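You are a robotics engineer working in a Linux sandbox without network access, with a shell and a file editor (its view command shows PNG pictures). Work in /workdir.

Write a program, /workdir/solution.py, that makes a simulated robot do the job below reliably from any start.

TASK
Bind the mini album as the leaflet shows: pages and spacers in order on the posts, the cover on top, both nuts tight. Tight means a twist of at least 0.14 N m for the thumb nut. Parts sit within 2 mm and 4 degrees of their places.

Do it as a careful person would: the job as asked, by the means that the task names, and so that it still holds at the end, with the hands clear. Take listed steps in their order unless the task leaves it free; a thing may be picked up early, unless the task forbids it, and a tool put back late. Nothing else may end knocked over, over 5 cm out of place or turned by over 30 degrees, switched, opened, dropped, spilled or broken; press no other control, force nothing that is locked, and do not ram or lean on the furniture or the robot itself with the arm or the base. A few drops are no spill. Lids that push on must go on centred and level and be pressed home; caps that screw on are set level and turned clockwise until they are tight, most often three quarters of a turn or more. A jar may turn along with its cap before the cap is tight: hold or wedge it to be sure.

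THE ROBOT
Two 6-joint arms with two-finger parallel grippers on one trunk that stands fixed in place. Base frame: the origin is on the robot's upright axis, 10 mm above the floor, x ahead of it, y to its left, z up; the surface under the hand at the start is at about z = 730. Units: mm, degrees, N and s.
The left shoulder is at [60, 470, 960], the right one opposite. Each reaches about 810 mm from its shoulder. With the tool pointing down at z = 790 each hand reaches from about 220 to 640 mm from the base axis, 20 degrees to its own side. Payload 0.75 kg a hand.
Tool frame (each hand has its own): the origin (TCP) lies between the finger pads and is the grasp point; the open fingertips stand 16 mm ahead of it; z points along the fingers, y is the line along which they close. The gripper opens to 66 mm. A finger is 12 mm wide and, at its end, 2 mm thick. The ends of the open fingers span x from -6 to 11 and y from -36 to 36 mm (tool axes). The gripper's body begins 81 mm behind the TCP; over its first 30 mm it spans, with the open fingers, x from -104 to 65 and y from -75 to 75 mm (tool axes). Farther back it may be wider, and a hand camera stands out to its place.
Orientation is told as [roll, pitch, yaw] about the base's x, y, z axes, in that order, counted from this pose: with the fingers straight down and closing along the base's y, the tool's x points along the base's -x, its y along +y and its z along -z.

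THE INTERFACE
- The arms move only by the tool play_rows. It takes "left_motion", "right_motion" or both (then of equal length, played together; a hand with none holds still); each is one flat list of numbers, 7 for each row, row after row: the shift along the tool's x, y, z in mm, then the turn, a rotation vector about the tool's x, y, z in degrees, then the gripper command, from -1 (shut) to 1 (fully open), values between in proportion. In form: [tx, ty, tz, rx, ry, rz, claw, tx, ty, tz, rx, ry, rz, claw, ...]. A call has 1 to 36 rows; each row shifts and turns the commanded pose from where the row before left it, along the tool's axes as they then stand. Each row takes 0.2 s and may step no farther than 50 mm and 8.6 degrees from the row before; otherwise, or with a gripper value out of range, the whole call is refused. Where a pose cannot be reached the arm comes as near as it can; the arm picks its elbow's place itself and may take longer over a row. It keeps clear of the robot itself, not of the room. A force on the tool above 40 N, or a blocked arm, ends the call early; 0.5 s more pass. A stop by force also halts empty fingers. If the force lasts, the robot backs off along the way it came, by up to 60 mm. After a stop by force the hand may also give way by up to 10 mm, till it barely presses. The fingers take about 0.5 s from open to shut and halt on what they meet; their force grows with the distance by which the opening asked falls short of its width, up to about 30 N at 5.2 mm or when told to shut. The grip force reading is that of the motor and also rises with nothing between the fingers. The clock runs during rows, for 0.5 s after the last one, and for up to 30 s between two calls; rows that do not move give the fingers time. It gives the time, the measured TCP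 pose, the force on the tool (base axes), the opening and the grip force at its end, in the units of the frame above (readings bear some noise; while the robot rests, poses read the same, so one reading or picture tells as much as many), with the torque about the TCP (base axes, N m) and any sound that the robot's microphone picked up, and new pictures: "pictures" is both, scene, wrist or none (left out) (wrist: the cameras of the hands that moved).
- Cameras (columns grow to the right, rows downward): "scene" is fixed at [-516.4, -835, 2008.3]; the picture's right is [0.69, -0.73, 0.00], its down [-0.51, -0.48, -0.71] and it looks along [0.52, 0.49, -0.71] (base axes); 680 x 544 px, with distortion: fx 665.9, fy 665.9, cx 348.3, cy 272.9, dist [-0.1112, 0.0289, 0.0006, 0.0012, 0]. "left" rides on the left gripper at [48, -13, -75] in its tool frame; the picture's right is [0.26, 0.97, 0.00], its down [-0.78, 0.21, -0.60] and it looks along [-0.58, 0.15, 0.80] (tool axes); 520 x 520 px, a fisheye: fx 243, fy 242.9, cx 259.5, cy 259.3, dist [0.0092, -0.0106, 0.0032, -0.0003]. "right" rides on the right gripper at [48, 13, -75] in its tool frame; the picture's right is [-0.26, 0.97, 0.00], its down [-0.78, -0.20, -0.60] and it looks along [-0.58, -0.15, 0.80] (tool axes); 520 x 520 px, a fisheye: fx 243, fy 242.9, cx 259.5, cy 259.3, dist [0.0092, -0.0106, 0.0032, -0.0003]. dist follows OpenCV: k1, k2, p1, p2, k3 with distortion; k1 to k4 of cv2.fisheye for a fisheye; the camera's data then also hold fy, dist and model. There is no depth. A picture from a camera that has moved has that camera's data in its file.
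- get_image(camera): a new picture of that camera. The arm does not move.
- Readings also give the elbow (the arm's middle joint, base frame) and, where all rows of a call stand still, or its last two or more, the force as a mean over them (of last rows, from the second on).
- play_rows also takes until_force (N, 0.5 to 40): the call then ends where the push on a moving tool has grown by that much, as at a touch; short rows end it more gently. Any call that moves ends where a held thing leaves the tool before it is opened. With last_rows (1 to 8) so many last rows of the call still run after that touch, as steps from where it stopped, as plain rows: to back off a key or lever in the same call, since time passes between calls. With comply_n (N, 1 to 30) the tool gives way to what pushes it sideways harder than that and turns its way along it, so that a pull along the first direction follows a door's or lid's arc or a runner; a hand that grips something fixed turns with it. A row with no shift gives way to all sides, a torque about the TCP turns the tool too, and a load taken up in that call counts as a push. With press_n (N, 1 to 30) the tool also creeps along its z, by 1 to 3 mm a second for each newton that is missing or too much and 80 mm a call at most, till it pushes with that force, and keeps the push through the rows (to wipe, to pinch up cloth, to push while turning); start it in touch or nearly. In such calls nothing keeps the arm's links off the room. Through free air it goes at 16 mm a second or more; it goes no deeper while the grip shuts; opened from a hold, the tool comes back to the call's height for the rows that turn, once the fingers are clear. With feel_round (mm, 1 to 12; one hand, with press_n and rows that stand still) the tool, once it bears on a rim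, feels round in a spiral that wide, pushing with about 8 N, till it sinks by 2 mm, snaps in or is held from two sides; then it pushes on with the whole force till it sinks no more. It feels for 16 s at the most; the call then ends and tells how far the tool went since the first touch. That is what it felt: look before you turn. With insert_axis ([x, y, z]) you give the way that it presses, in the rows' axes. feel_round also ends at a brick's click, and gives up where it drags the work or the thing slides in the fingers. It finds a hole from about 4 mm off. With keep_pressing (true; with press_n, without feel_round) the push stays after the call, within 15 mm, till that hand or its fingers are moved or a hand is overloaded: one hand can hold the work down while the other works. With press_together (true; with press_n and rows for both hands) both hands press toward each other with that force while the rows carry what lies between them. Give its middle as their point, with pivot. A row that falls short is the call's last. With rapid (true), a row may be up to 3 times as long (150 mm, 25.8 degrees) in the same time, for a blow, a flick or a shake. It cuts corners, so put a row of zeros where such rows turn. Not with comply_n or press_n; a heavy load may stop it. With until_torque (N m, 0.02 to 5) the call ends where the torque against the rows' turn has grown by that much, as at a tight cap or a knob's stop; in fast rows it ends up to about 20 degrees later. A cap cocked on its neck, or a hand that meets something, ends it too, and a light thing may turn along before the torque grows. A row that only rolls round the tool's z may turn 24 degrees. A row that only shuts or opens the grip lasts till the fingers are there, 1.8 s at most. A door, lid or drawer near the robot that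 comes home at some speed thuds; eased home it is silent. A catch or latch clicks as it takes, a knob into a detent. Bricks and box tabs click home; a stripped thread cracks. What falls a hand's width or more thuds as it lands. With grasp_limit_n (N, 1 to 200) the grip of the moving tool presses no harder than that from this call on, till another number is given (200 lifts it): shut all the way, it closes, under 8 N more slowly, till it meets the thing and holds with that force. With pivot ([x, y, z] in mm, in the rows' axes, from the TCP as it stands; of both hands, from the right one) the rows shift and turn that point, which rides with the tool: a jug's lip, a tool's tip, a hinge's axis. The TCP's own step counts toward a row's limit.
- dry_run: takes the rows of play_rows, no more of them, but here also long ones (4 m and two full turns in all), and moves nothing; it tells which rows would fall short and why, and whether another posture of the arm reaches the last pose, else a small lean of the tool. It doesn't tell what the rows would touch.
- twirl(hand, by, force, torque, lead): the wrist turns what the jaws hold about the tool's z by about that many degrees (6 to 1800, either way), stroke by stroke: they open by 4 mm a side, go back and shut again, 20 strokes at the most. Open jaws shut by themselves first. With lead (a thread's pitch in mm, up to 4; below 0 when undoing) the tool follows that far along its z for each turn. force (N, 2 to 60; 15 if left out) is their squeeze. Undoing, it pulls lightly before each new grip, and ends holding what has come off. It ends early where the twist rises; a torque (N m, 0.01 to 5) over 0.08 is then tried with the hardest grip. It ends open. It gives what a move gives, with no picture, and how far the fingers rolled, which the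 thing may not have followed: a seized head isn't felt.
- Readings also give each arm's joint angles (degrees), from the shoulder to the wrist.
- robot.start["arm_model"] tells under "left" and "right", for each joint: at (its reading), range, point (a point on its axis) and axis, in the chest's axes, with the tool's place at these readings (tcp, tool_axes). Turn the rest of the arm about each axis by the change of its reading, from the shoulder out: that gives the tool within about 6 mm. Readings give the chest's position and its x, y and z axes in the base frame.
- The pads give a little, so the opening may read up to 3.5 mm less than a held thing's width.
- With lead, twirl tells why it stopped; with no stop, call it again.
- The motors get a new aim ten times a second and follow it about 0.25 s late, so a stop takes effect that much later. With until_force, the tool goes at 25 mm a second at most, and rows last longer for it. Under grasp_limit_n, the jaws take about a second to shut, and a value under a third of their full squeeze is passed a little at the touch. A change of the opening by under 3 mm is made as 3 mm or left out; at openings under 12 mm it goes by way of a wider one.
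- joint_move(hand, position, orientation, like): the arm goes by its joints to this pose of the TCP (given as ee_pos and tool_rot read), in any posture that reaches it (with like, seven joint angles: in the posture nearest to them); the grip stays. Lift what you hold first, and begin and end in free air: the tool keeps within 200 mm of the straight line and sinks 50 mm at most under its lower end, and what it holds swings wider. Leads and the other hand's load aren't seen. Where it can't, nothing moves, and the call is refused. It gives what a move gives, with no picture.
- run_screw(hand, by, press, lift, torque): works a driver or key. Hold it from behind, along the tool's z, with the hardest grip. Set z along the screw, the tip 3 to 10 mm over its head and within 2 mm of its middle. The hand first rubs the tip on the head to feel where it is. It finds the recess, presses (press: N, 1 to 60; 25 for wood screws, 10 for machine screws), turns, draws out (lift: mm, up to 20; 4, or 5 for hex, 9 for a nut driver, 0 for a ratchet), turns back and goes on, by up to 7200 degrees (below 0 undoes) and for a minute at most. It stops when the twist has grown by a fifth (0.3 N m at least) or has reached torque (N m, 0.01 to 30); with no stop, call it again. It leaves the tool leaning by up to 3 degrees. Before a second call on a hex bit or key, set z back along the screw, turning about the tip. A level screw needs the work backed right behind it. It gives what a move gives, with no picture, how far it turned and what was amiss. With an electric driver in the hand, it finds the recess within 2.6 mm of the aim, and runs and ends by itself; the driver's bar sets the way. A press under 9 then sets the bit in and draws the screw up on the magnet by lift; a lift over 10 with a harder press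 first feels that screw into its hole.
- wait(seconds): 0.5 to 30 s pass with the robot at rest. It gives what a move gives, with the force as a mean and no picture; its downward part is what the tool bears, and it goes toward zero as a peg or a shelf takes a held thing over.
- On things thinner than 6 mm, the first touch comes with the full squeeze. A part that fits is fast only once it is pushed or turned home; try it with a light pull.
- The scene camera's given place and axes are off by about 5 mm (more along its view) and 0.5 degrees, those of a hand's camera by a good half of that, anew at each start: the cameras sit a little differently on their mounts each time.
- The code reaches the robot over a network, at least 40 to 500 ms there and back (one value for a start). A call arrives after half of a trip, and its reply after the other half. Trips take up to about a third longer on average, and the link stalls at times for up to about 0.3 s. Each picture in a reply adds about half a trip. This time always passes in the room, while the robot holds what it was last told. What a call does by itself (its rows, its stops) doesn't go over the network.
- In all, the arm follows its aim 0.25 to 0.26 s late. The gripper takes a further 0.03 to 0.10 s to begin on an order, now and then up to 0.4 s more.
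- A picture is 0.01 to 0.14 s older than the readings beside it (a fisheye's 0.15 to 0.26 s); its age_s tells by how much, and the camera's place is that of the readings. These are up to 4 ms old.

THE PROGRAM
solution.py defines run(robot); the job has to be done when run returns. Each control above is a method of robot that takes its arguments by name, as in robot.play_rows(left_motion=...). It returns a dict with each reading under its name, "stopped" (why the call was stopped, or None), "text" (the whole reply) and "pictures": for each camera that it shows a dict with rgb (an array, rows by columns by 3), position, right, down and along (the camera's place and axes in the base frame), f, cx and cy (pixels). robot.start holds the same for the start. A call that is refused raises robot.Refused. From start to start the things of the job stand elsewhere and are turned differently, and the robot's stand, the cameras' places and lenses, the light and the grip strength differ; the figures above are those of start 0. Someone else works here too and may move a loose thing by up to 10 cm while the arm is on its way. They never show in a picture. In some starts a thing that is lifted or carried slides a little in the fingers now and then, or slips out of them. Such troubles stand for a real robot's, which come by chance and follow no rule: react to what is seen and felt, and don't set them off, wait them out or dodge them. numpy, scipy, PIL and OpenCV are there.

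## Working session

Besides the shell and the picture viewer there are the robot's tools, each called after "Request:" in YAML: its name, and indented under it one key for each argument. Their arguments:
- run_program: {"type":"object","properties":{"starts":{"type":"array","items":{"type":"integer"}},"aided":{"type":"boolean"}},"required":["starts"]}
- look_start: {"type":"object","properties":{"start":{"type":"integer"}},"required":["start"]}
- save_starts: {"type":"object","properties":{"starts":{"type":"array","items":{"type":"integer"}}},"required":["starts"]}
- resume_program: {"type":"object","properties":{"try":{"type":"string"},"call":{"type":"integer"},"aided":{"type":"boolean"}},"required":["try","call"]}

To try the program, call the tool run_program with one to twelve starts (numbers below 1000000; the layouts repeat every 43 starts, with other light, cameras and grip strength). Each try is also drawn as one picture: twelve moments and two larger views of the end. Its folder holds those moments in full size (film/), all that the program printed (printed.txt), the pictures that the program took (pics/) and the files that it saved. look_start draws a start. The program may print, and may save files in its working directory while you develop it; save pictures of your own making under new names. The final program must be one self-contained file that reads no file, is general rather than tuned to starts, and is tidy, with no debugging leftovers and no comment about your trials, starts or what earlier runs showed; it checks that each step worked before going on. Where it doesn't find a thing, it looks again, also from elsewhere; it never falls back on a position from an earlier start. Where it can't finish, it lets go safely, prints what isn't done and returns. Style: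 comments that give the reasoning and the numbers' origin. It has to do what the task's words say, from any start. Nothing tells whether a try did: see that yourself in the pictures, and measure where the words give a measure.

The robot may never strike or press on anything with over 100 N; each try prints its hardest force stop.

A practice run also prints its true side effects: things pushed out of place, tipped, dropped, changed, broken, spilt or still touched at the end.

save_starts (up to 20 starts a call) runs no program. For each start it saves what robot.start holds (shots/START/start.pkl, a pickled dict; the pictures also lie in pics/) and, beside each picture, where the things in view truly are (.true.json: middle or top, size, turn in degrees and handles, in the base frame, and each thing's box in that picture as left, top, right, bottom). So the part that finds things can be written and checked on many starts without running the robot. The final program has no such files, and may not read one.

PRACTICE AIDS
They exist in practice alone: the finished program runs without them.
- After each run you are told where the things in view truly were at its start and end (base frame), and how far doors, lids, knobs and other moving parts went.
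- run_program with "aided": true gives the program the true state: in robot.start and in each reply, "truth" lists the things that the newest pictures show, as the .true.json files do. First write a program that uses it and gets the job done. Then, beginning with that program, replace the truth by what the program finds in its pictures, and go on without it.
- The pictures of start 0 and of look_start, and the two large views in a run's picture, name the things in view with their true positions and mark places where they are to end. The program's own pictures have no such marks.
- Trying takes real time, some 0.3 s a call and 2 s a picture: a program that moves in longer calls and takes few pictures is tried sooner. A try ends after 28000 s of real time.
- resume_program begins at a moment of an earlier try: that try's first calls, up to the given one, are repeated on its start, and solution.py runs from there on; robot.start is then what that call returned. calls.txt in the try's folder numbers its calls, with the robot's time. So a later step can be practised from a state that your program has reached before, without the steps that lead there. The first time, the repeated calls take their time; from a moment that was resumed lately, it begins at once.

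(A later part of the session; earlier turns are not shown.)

View /workdir/dev/m0.png

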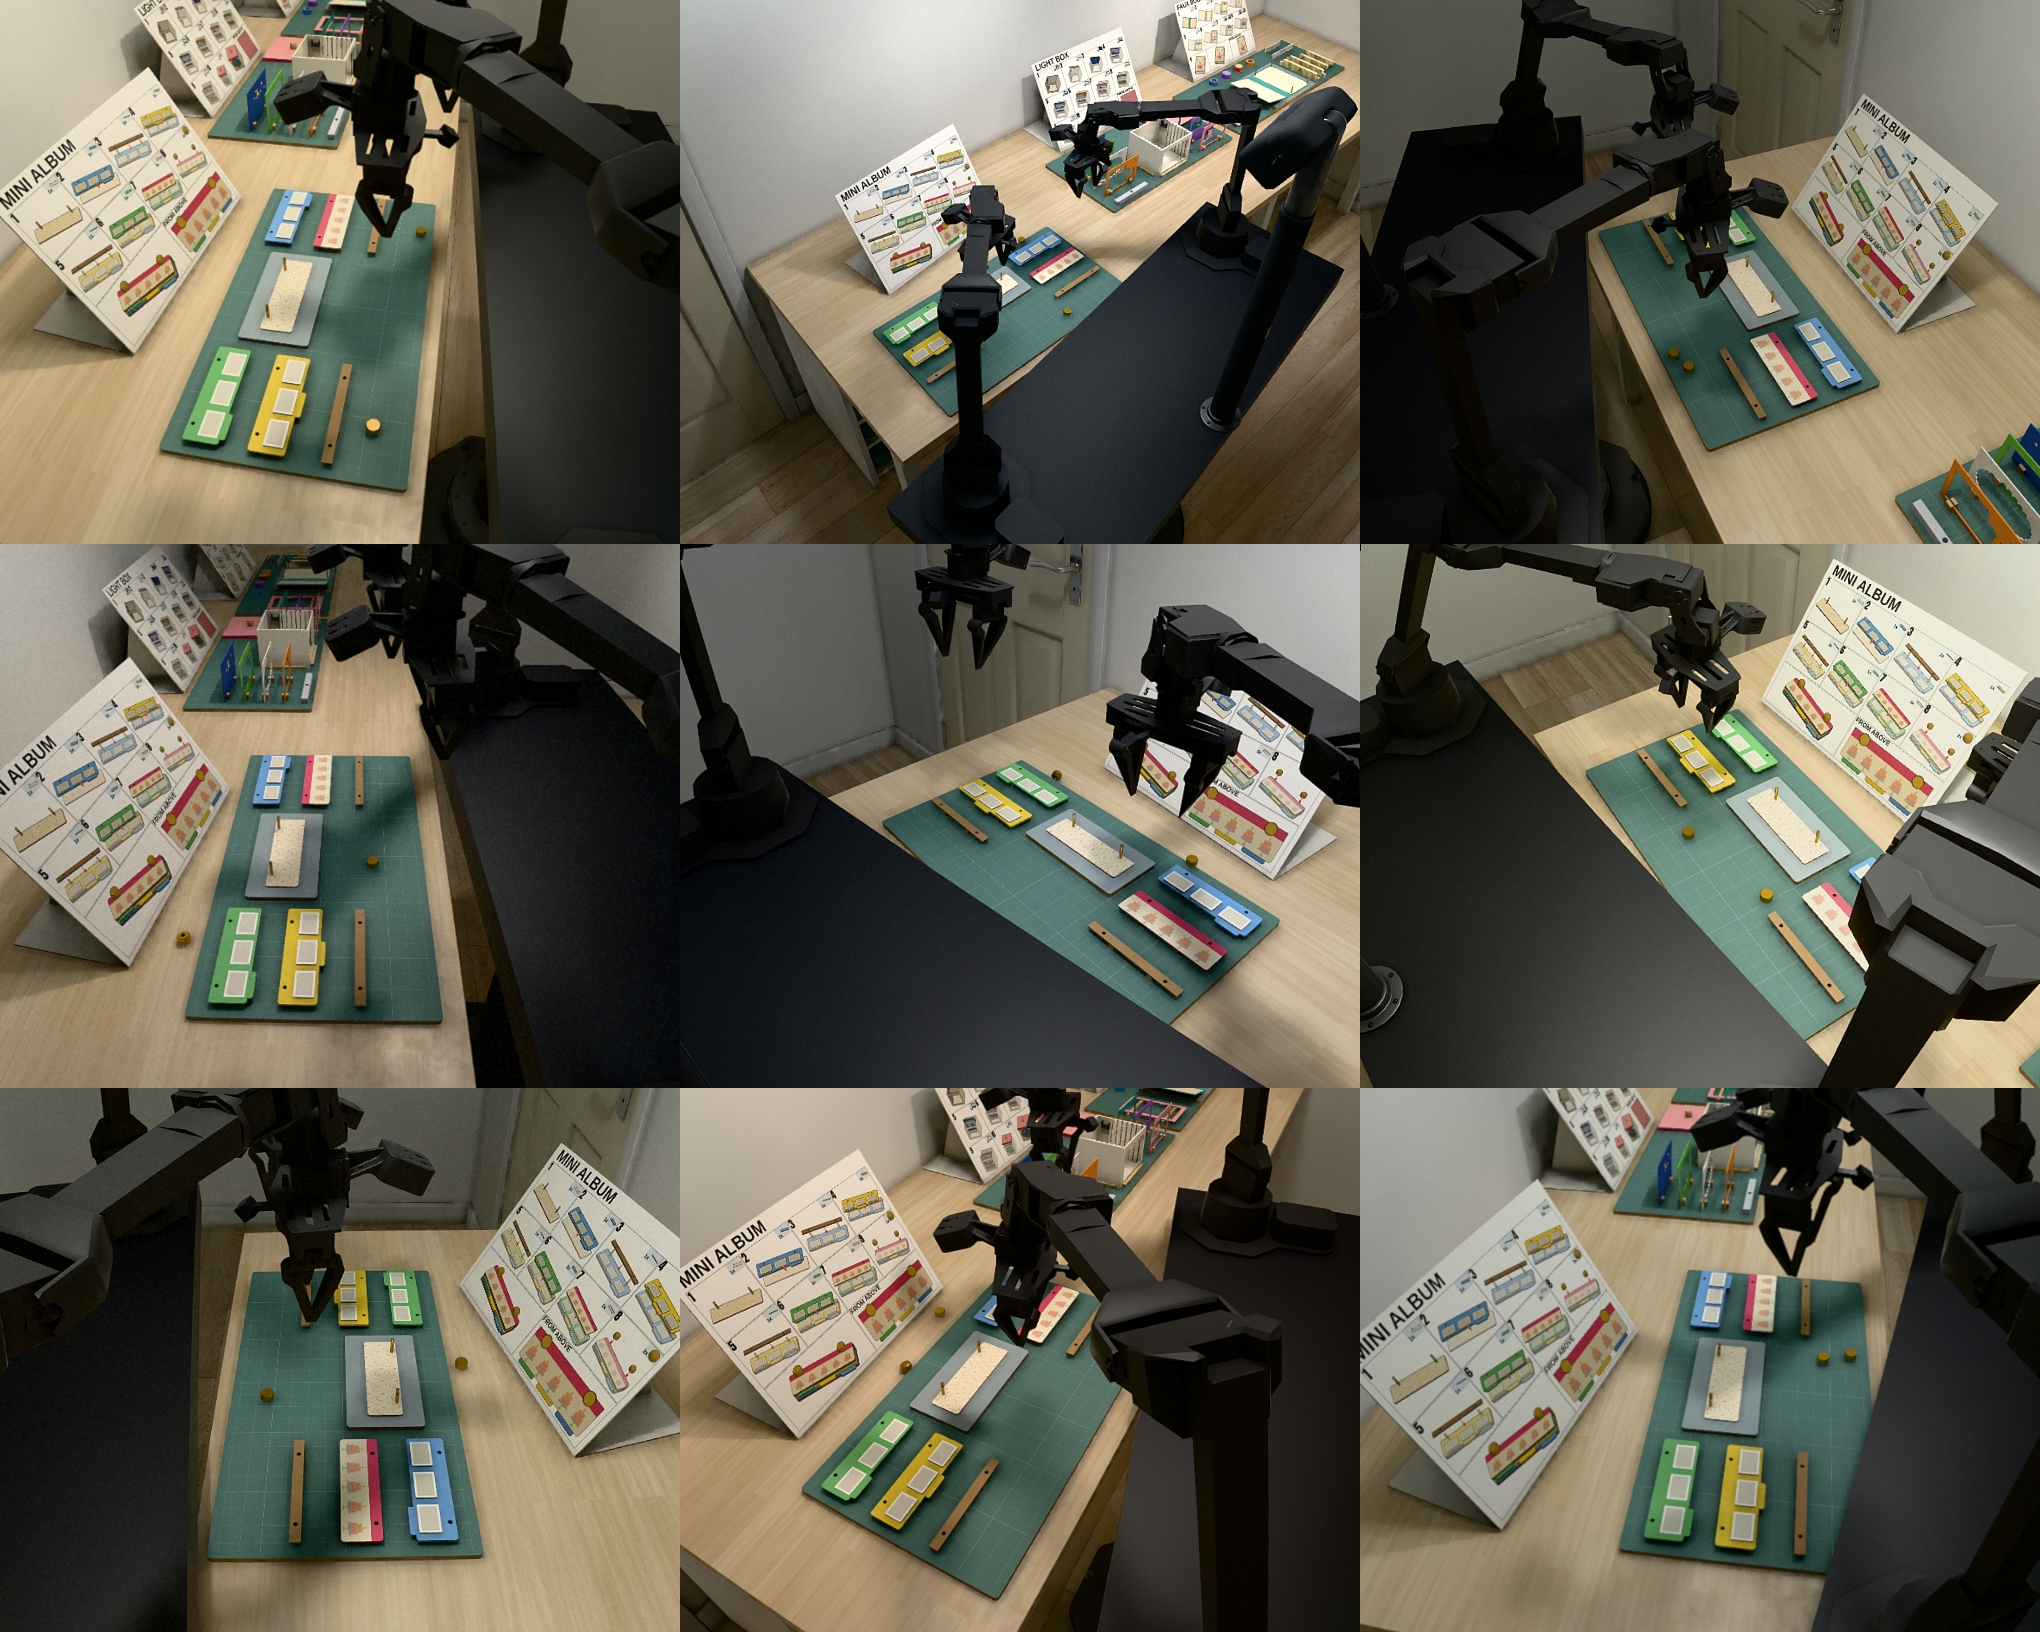

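```bash
cd /workdir; cat > dev/tab2.py <<'E'
import json,pickle,numpy as np
for s in range(30):
    T={}
    for c in ['scene','left','right']:
        for t in json.load(open(f'shots/{s}/pics/000_{c}.true.json'))['things']:
            T[(t['name'],tuple(t['centre']))]=t
    b=[t for t in T.values() if t['name']=='album project board'][0]
    a=np.radians(b['yaw']+90);R=np.array([[np.cos(a),-np.sin(a)],[np.sin(a),np.cos(a)]])
    o=[]
    for t in T.values():
        p=R.T@(np.array(t['centre'][:2])-b['centre'][:2])
        if t['name']=='thumb nut': o.append(f"nut {t['centre'][:2]} rel{p.round()} tilt {t['tilt']} z {t['centre'][2]-b['foot_top_z'][0]}")
    for t in T.values():
        p=R.T@(np.array(t['centre'][:2])-b['centre'][:2])
        if t['name']=='album leaflet': o.append(f"leaf {p.round()} {t['yaw']-b['yaw']}")
    print(s,b['centre'][:2],b['yaw']+90,' | '.join(o))
E
python3 dev/tab2.py; python3 -c "
from PIL import Image
im=Image.open('shots/9/pics/000_scene.png').crop((0,50,290,370)).resize((1160,1280),Image.LANCZOS).save('dev/a.png')"
```

```text
0 [345.0, -53.0] -6.0 nut [225.0, -124.0] rel[-112.  -83.] tilt 0 z 16.0 | nut [516.0, -92.0] rel[174. -21.] tilt 28 z 9.0 | leaf [363. -73.] -1.0
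1 [431.0, 2.0] -11.0 nut [298.0, 67.0] rel[-143.   38.] tilt 0 z 16.0 | nut [616.0, 93.0] rel[164. 125.] tilt 0 z 16.0
2 [424.0, -9.0] -3.0 nut [273.0, -202.0] rel[-141. -201.] tilt 0 z 16.0 | nut [323.0, 217.0] rel[-113.  220.] tilt 0 z 16.0
3 [394.0, 25.0] -8.0 nut [261.0, -69.0] rel[-119. -112.] tilt 0 z 16.0 | nut [527.0, -195.0] rel[ 162. -199.] tilt 0 z 16.0
4 [430.0, 5.0] 14.0 nut [316.0, -126.0] rel[-142. -100.] tilt 0 z 15.0 | nut [339.0, -160.0] rel[-128. -138.] tilt 0 z 15.0
5 [405.0, -75.0] -3.0 nut [325.0, -49.0] rel[-81.  22.] tilt 0 z 16.0 | nut [606.0, 89.0] rel[192. 174.] tilt 180 z 7.0
6 [382.0, 98.0] -8.0 nut [525.0, -58.0] rel[ 163. -135.] tilt 0 z 16.0 | nut [588.0, 277.0] rel[179. 206.] tilt 85 z 9.0 | leaf [355. -44.] -6.0
7 [374.0, -63.0] -7.0 nut [299.0, 17.0] rel[-84.  70.] tilt 0 z 15.0 | nut [316.0, -152.0] rel[-47. -95.] tilt 0 z 15.0 | leaf [328.  98.] 3.0
8 [390.0, 38.0] -8.0 nut [276.0, 20.0] rel[-110.  -34.] tilt 0 z 16.0 | nut [582.0, 51.0] rel[188.  40.] tilt 0 z 7.0
9 [396.0, 7.0] -13.0 nut [573.0, -7.0] rel[176.  26.] tilt 24 z 9.0 | nut [569.0, -157.0] rel[ 205. -121.] tilt 0 z 6.0 | leaf [336.  23.] 2.0
10 [343.0, 77.0] 14.0 nut [274.0, -16.0] rel[-89. -74.] tilt 0 z 16.0 | nut [234.0, -42.0] rel[-135.  -89.] tilt 0 z 16.0
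11 [406.0, 171.0] 14.0 nut [564.0, 319.0] rel[189. 105.] tilt 0 z 7.0 | nut [315.0, -49.0] rel[-142. -191.] tilt 0 z 16.0 | leaf [ 317. -123.] 1.0
12 [382.0, 93.0] 13.0 nut [604.0, 0.0] rel[ 195. -141.] tilt 0 z 7.0 | nut [571.0, 114.0] rel[189. -22.] tilt 0 z 7.0 | leaf [326. -13.] 1.0
13 [454.0, -58.0] 8.0 nut [324.0, -147.0] rel[-141.  -70.] tilt 0 z 15.0 | nut [669.0, -148.0] rel[ 200. -119.] tilt 0 z 6.0
14 [449.0, 53.0] -3.0 nut [655.0, 52.0] rel[206.  10.] tilt 0 z 6.0 | nut [319.0, 225.0] rel[-139.  165.] tilt 0 z 15.0
15 [455.0, 82.0] 13.0 nut [355.0, -44.0] rel[-126. -100.] tilt 0 z 16.0 | nut [354.0, -100.0] rel[-139. -155.] tilt 0 z 16.0
16 [425.0, 47.0] 14.0 nut [296.0, 56.0] rel[-123.   40.] tilt 0 z 16.0 | nut [251.0, 268.0] rel[-115.  257.] tilt 0 z 16.0
17 [481.0, -122.0] -11.0 nut [608.0, -328.0] rel[ 164. -178.] tilt 0 z 16.0 | nut [334.0, -253.0] rel[-119. -157.] tilt 0 z 16.0
18 [460.0, -125.0] -11.0 nut [673.0, -103.0] rel[205.  62.] tilt 0 z 7.0 | nut [623.0, -203.0] rel[175. -45.] tilt 22 z 9.0
19 [454.0, 154.0] -2.0 nut [348.0, 227.0] rel[-108.   69.] tilt 0 z 16.0 | nut [655.0, 154.0] rel[201.   7.] tilt 0 z 7.0
20 [458.0, 8.0] -9.0 nut [642.0, -80.0] rel[196. -58.] tilt 0 z 6.0 | nut [363.0, 291.0] rel[-138.  265.] tilt 0 z 15.0
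21 [446.0, -34.0] 1.0 nut [381.0, -119.0] rel[-66. -84.] tilt 0 z 16.0 | nut [313.0, -109.0] rel[-134.  -73.] tilt 0 z 16.0
22 [476.0, -25.0] 30.0 nut [522.0, -116.0] rel[  -6. -102.] tilt 0 z 16.0 | nut [528.0, 234.0] rel[175. 198.] tilt 47 z 9.0
23 [364.0, -130.0] -9.0 nut [298.0, 50.0] rel[-93. 167.] tilt 0 z 16.0 | nut [244.0, -236.0] rel[-102. -123.] tilt 0 z 16.0 | leaf [343.  51.] 14.0
24 [447.0, -36.0] 0.0 nut [316.0, 7.0] rel[-131.   43.] tilt 0 z 16.0 | nut [422.0, -114.0] rel[-25. -78.] tilt 0 z 16.0
25 [419.0, 146.0] 9.0 nut [343.0, 50.0] rel[-90. -83.] tilt 0 z 16.0 | nut [311.0, 98.0] rel[-114.  -31.] tilt 0 z 16.0
26 [420.0, -71.0] -11.0 nut [302.0, -125.0] rel[-106.  -76.] tilt 0 z 15.0 | nut [353.0, 33.0] rel[-86.  89.] tilt 0 z 15.0 | leaf [336.  18.] 12.0
27 [460.0, -25.0] -5.0 nut [375.0, 61.0] rel[-92.  78.] tilt 0 z 16.0 | nut [606.0, -226.0] rel[ 163. -188.] tilt 0 z 16.0
28 [447.0, 36.0] -10.0 nut [310.0, -30.0] rel[-123.  -89.] tilt 0 z 16.0 | nut [353.0, 118.0] rel[-107.   64.] tilt 0 z 16.0
29 [415.0, 13.0] -14.0 nut [291.0, -81.0] rel[ -98. -121.] tilt 0 z 16.0 | nut [293.0, 56.0] rel[-129.   12.] tilt 0 z 16.0 | leaf [316. -71.] 7.0
```

View /workdir/dev/a.png

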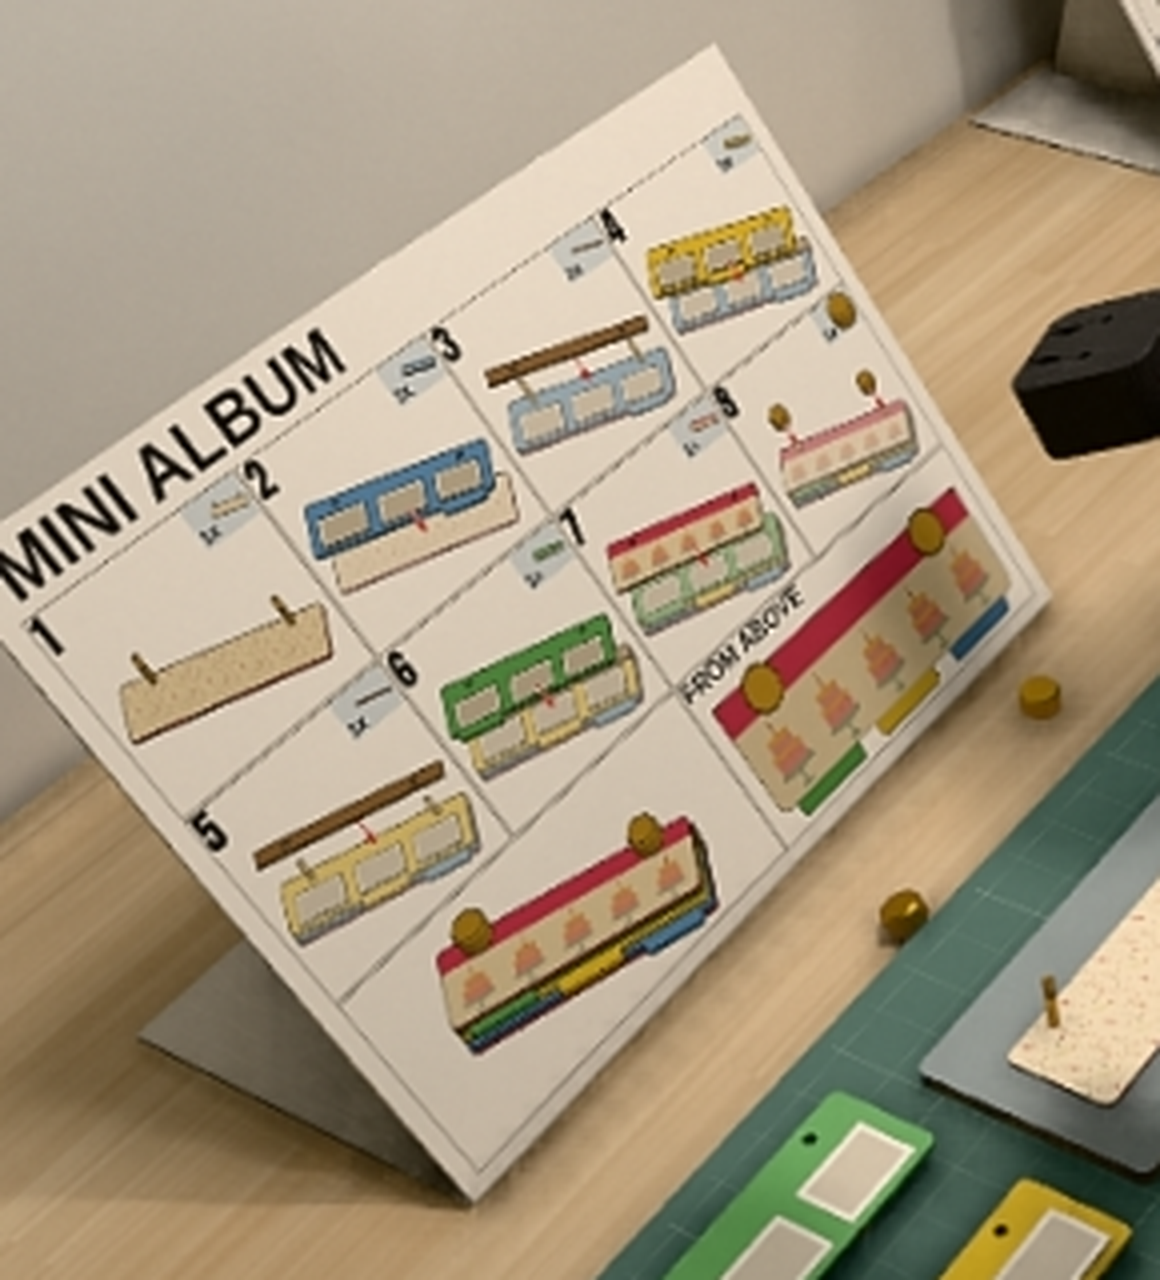

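```bash
cd /workdir; python3 -c "
from PIL import Image
M=Image.new('RGB',(400*5,320*4))
for i in range(19):
    M.paste(Image.open(f'shots/{i+11}/pics/000_scene.png').resize((400,320),Image.LANCZOS),(400*(i%5),320*(i//5)))
M.save(f'dev/m0.png')
M=Image.new('RGB',(520*3,520*2))
for i,s in enumerate([1,5,22]):
    M.paste(Image.open(f'shots/{s}/pics/000_left.png'),(520*i,0))
    M.paste(Image.open(f'shots/{s}/pics/000_right.png'),(520*i,520))
M.save(f'dev/m1.png')
"
```

```text
(no output)
```

View /workdir/dev/m0.png

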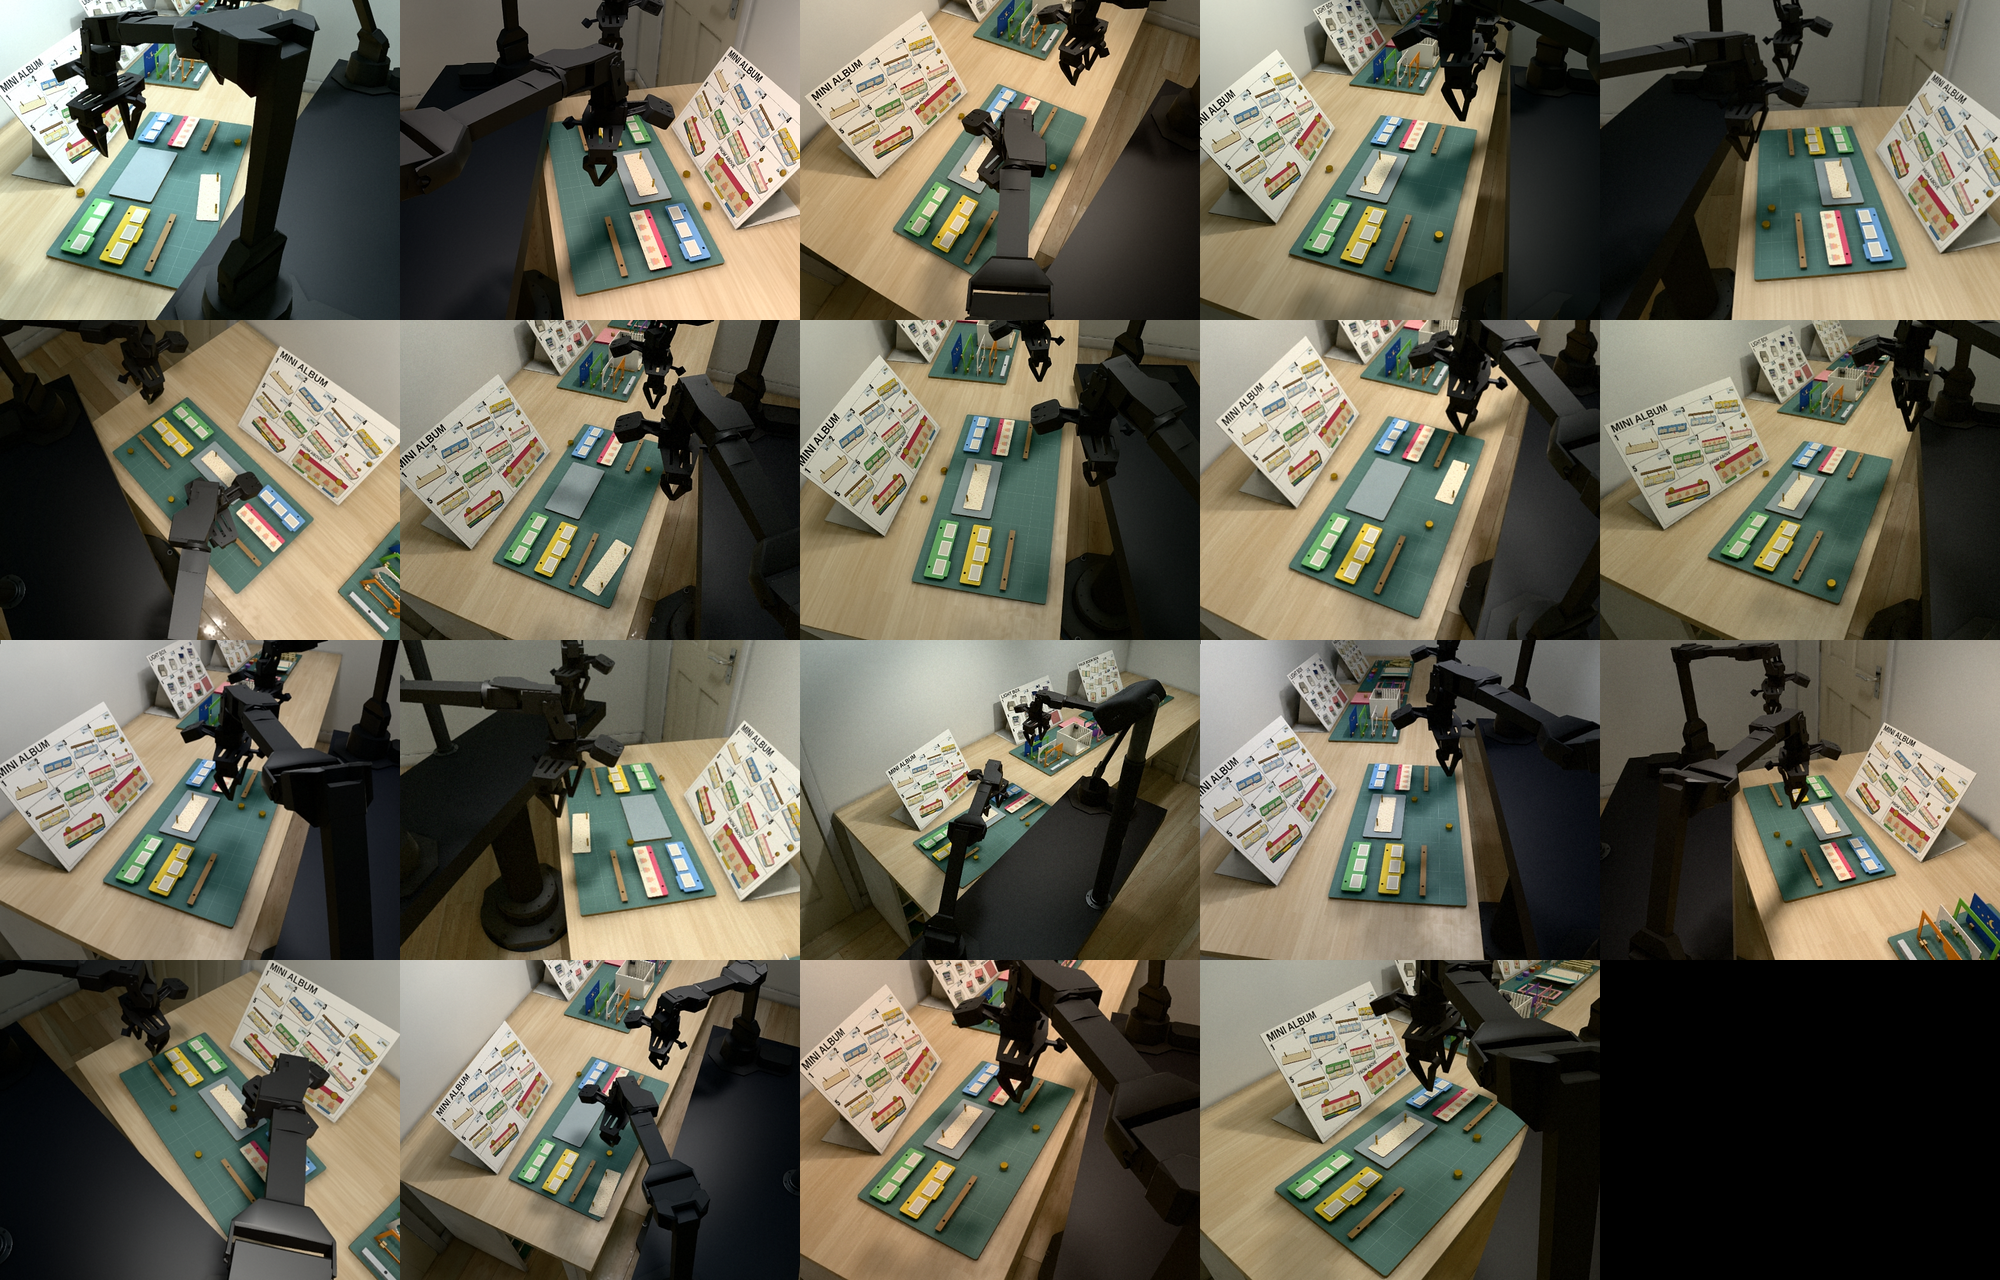

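View /workdir/dev/m1.png

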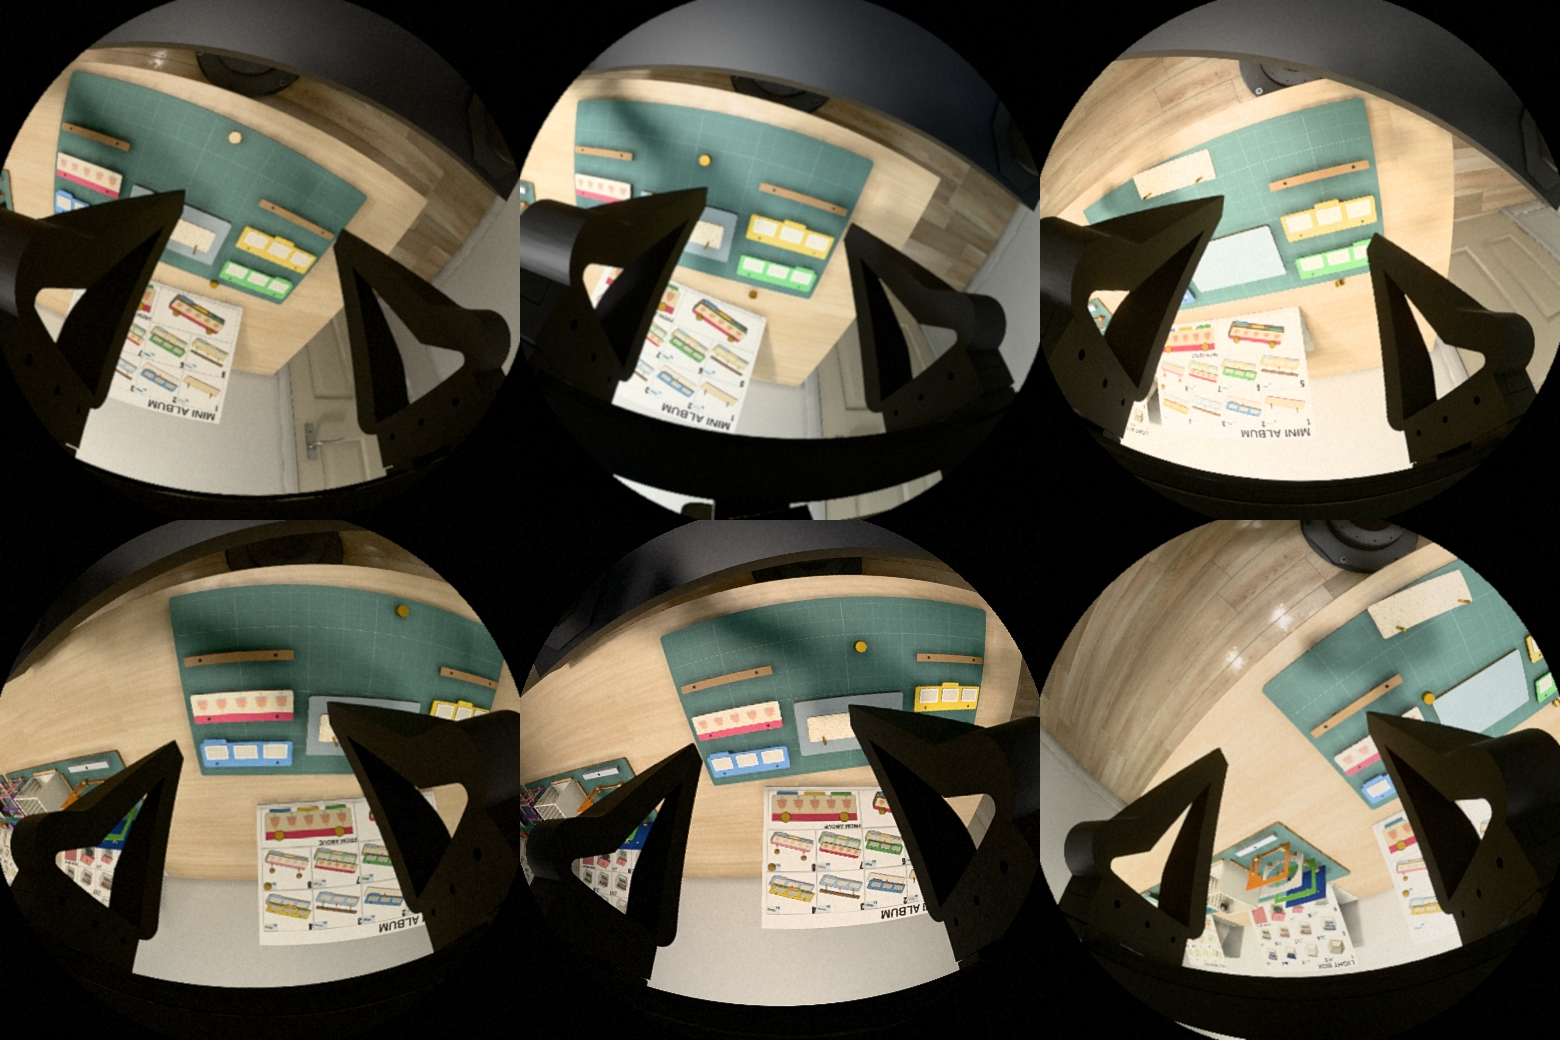

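```bash
cd /workdir; cat > dev/t3.py <<'E'
import json,pickle,numpy as np
from scipy.spatial.transform import Rotation as Ro
np.set_printoptions(suppress=True,precision=2,linewidth=200)
for s in range(12):
    d=pickle.load(open(f'shots/{s}/start.pkl','rb'))
    for h in ['left','right']:
        R=Ro.from_euler('xyz',d[h+'_tool_rot'],degrees=True).as_matrix()@np.diag([-1,1,-1])
        p=d['pictures'][h]
        print(s,h,R.T@(p['position']-d[h+'_ee_pos']),R.T@p['right'],R.T@p['along'],p['f'],p['fy'],p['cx'],p['cy'],p['dist']*100,p['rgb'].shape)
for s in [11,17,19,22,27]:
    T=json.load(open(f'shots/{s}/pics/000_scene.true.json'))['things']
    b=[t for t in T if t['name']=='album project board'][0]
    a=np.radians(b['yaw']+90);R=np.array([[np.cos(a),-np.sin(a)],[np.sin(a),np.cos(a)]])
    for t in T:
        if 'back' in t['name']: print(s,t,R.T@(np.array(t['centre'][:2])-b['centre'][:2]),t['yaw']-b['yaw'])
E
python3 dev/t3.py
```

```text
0 left [ 48.65 -12.97 -73.97] [ 0.26  0.97 -0.  ] [-0.58  0.15  0.8 ] 243.0 242.9 259.5 259.3 [ 0.92 -1.06  0.32 -0.03] (520, 520, 3)
0 right [ 47.    12.47 -75.93] [-0.26  0.97 -0.  ] [-0.58 -0.15  0.8 ] 243.0 242.9 259.5 259.3 [ 0.92 -1.06  0.32 -0.03] (520, 520, 3)
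1 left [ 48.58 -13.04 -74.07] [0.25 0.97 0.  ] [-0.58  0.15  0.8 ] 243.0 242.9 259.5 259.3 [ 0.92 -1.06  0.32 -0.03] (520, 520, 3)
1 right [ 47.22  12.57 -75.86] [-0.26  0.97  0.  ] [-0.58 -0.15  0.8 ] 243.0 242.9 259.5 259.3 [ 0.92 -1.06  0.32 -0.03] (520, 520, 3)
2 left [ 48.61 -13.23 -73.7 ] [ 0.26  0.97 -0.  ] [-0.58  0.16  0.8 ] 243.0 242.9 259.5 259.3 [ 0.92 -1.06  0.32 -0.03] (520, 520, 3)
2 right [ 46.7   12.71 -75.79] [-0.25  0.97 -0.  ] [-0.58 -0.15  0.8 ] 243.0 242.9 259.5 259.3 [ 0.92 -1.06  0.32 -0.03] (520, 520, 3)
3 left [ 48.75 -12.91 -73.83] [0.26 0.97 0.  ] [-0.58  0.15  0.8 ] 243.0 242.9 259.5 259.3 [ 0.92 -1.06  0.32 -0.03] (520, 520, 3)
3 right [ 46.98  12.55 -76.04] [-0.26  0.97  0.  ] [-0.58 -0.15  0.8 ] 243.0 242.9 259.5 259.3 [ 0.92 -1.06  0.32 -0.03] (520, 520, 3)
4 left [ 48.54 -13.07 -73.77] [ 0.26  0.97 -0.  ] [-0.58  0.15  0.8 ] 243.0 242.9 259.5 259.3 [ 0.92 -1.06  0.32 -0.03] (520, 520, 3)
4 right [ 46.59  12.69 -75.79] [-0.26  0.97  0.  ] [-0.58 -0.15  0.8 ] 243.0 242.9 259.5 259.3 [ 0.92 -1.06  0.32 -0.03] (520, 520, 3)
5 left [ 48.39 -12.98 -73.73] [0.26 0.97 0.  ] [-0.58  0.15  0.8 ] 243.0 242.9 259.5 259.3 [ 0.92 -1.06  0.32 -0.03] (520, 520, 3)
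5 right [ 47.13  12.51 -75.91] [-0.26  0.97 -0.  ] [-0.58 -0.15  0.8 ] 243.0 242.9 259.5 259.3 [ 0.92 -1.06  0.32 -0.03] (520, 520, 3)
6 left [ 48.67 -12.96 -73.81] [ 0.26  0.97 -0.  ] [-0.58  0.15  0.8 ] 243.0 242.9 259.5 259.3 [ 0.92 -1.06  0.32 -0.03] (520, 520, 3)
6 right [ 46.97  12.42 -75.89] [-0.26  0.97 -0.  ] [-0.58 -0.15  0.8 ] 243.0 242.9 259.5 259.3 [ 0.92 -1.06  0.32 -0.03] (520, 520, 3)
7 left [ 48.3  -13.09 -73.82] [0.26 0.97 0.  ] [-0.58  0.15  0.8 ] 243.0 242.9 259.5 259.3 [ 0.92 -1.06  0.32 -0.03] (520, 520, 3)
7 right [ 46.88  12.9  -75.88] [-0.26  0.97 -0.  ] [-0.58 -0.15  0.8 ] 243.0 242.9 259.5 259.3 [ 0.92 -1.06  0.32 -0.03] (520, 520, 3)
8 left [ 49.34 -13.1  -73.44] [0.26 0.97 0.  ] [-0.58  0.15  0.8 ] 243.0 242.9 259.5 259.3 [ 0.92 -1.06  0.32 -0.03] (520, 520, 3)
8 right [ 46.9   12.57 -75.9 ] [-0.26  0.97  0.  ] [-0.58 -0.15  0.8 ] 243.0 242.9 259.5 259.3 [ 0.92 -1.06  0.32 -0.03] (520, 520, 3)
9 left [ 48.62 -12.88 -73.74] [ 0.26  0.97 -0.  ] [-0.58  0.15  0.8 ] 243.0 242.9 259.5 259.3 [ 0.92 -1.06  0.32 -0.03] (520, 520, 3)
9 right [ 47.11  12.92 -75.69] [-0.25  0.97 -0.  ] [-0.58 -0.15  0.8 ] 243.0 242.9 259.5 259.3 [ 0.92 -1.06  0.32 -0.03] (520, 520, 3)
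10 left [ 48.75 -13.24 -73.81] [ 0.26  0.97 -0.  ] [-0.58  0.15  0.8 ] 243.0 242.9 259.5 259.3 [ 0.92 -1.06  0.32 -0.03] (520, 520, 3)
10 right [ 46.9   12.47 -75.97] [-0.26  0.97 -0.  ] [-0.58 -0.15  0.8 ] 243.0 242.9 259.5 259.3 [ 0.92 -1.06  0.32 -0.03] (520, 520, 3)
11 left [ 48.43 -13.38 -74.07] [ 0.26  0.97 -0.  ] [-0.58  0.15  0.8 ] 243.0 242.9 259.5 259.3 [ 0.92 -1.06  0.32 -0.03] (520, 520, 3)
11 right [ 46.73  12.58 -75.73] [-0.25  0.97 -0.  ] [-0.58 -0.15  0.8 ] 243.0 242.9 259.5 259.3 [ 0.92 -1.06  0.32 -0.03] (520, 520, 3)
11 {'name': 'album back cover', 'centre': [282.0, 180.0, 764.0], 'size': [160.0, 50.0, 31.0], 'yaw': 116.0, 'tilt': 0, 'foot_top_z': [749.0, 780.0], 'box': [334, 293, 375, 377]} [-118.14   38.73] 192.0
17 {'name': 'album back cover', 'centre': [398.0, 97.0, 771.0], 'size': [160.0, 50.0, 31.0], 'yaw': 68.0, 'tilt': 0, 'foot_top_z': [756.0, 787.0], 'box': [309, 373, 394, 469]} [-123.26  199.14] 169.0
19 {'name': 'album back cover', 'centre': [331.0, 60.0, 773.0], 'size': [160.0, 50.0, 31.0], 'yaw': 86.0, 'tilt': 0, 'foot_top_z': [758.0, 789.0], 'box': [399, 238, 459, 314]} [-119.64  -98.24] 178.0
22 {'name': 'album back cover', 'centre': [376.0, -122.0, 759.0], 'size': [160.0, 50.0, 31.0], 'yaw': -65.0, 'tilt': 0, 'foot_top_z': [744.0, 775.0], 'box': [293, 292, 324, 363]} [-135.1  -34. ] -5.0
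27 {'name': 'album back cover', 'centre': [340.0, 195.0, 770.0], 'size': [160.0, 50.0, 31.0], 'yaw': -90.0, 'tilt': 0, 'foot_top_z': [755.0, 785.0], 'box': [321, 355, 375, 438]} [-138.72  208.7 ] 5.0
```

Request:
look_start:
  start: 19

```text
time: 0.0
left_ee_pos: [306.5, 179.0, 1083.1]
left_tool_rot: [0.6, 0.4, 0.0]
left_ft_force: [0.5, 0.8, 0.2]
left_ft_torque: [0.04, -0.02, 0.0]
left_finger_gap: 65.9
left_finger_force: 0.0
left_joint angles: [49.8, 5.0, 0.0, 79.5, 0.0, 96.3, 49.7]
left_elbow: [115.1, 404.9, 1254.0]
right_ee_pos: [340.8, -95.1, 974.4]
right_tool_rot: [-0.6, 0.4, -0.1]
right_ft_force: [-0.8, 0.2, -0.1]
right_ft_torque: [-0.02, 0.03, -0.01]
right_finger_gap: 65.9
right_finger_force: 0.0
right_joint angles: [53.2, 23.3, 0.0, 73.9, 0.0, 83.5, 53.2]
right_elbow: [164.1, -331.1, 1212.1]
chest position: [-0.1, -0.1, 960.0]
chest axes: [[1.0, -0.0005, 0.0], [0.0005, 1.0, 0.0], [0.0, 0.0, 1.0]]
pictures: runs/004_start19/pics/000_scene.png, runs/004_start19/pics/000_right.png, runs/004_start19/pics/000_left.png
```

View /workdir/runs/004_start19/pics/000_scene.png

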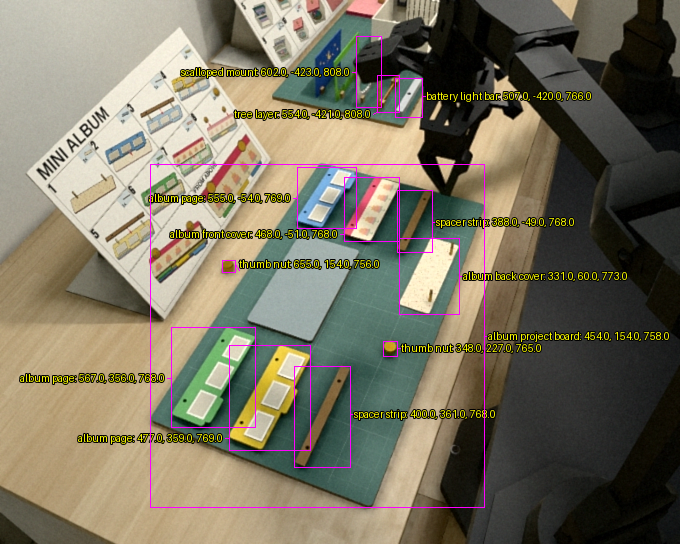

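```bash
cd /workdir; python3 -c "
from PIL import Image
M=Image.new('RGB',(260*6,260*5))
for i in range(30):
    M.paste(Image.open(f'shots/{i}/pics/000_left.png').resize((260,260),Image.LANCZOS),(260*(i%6),260*(i//6)))
M.save(f'dev/m0.png')
"
```

```text
(no output)
```

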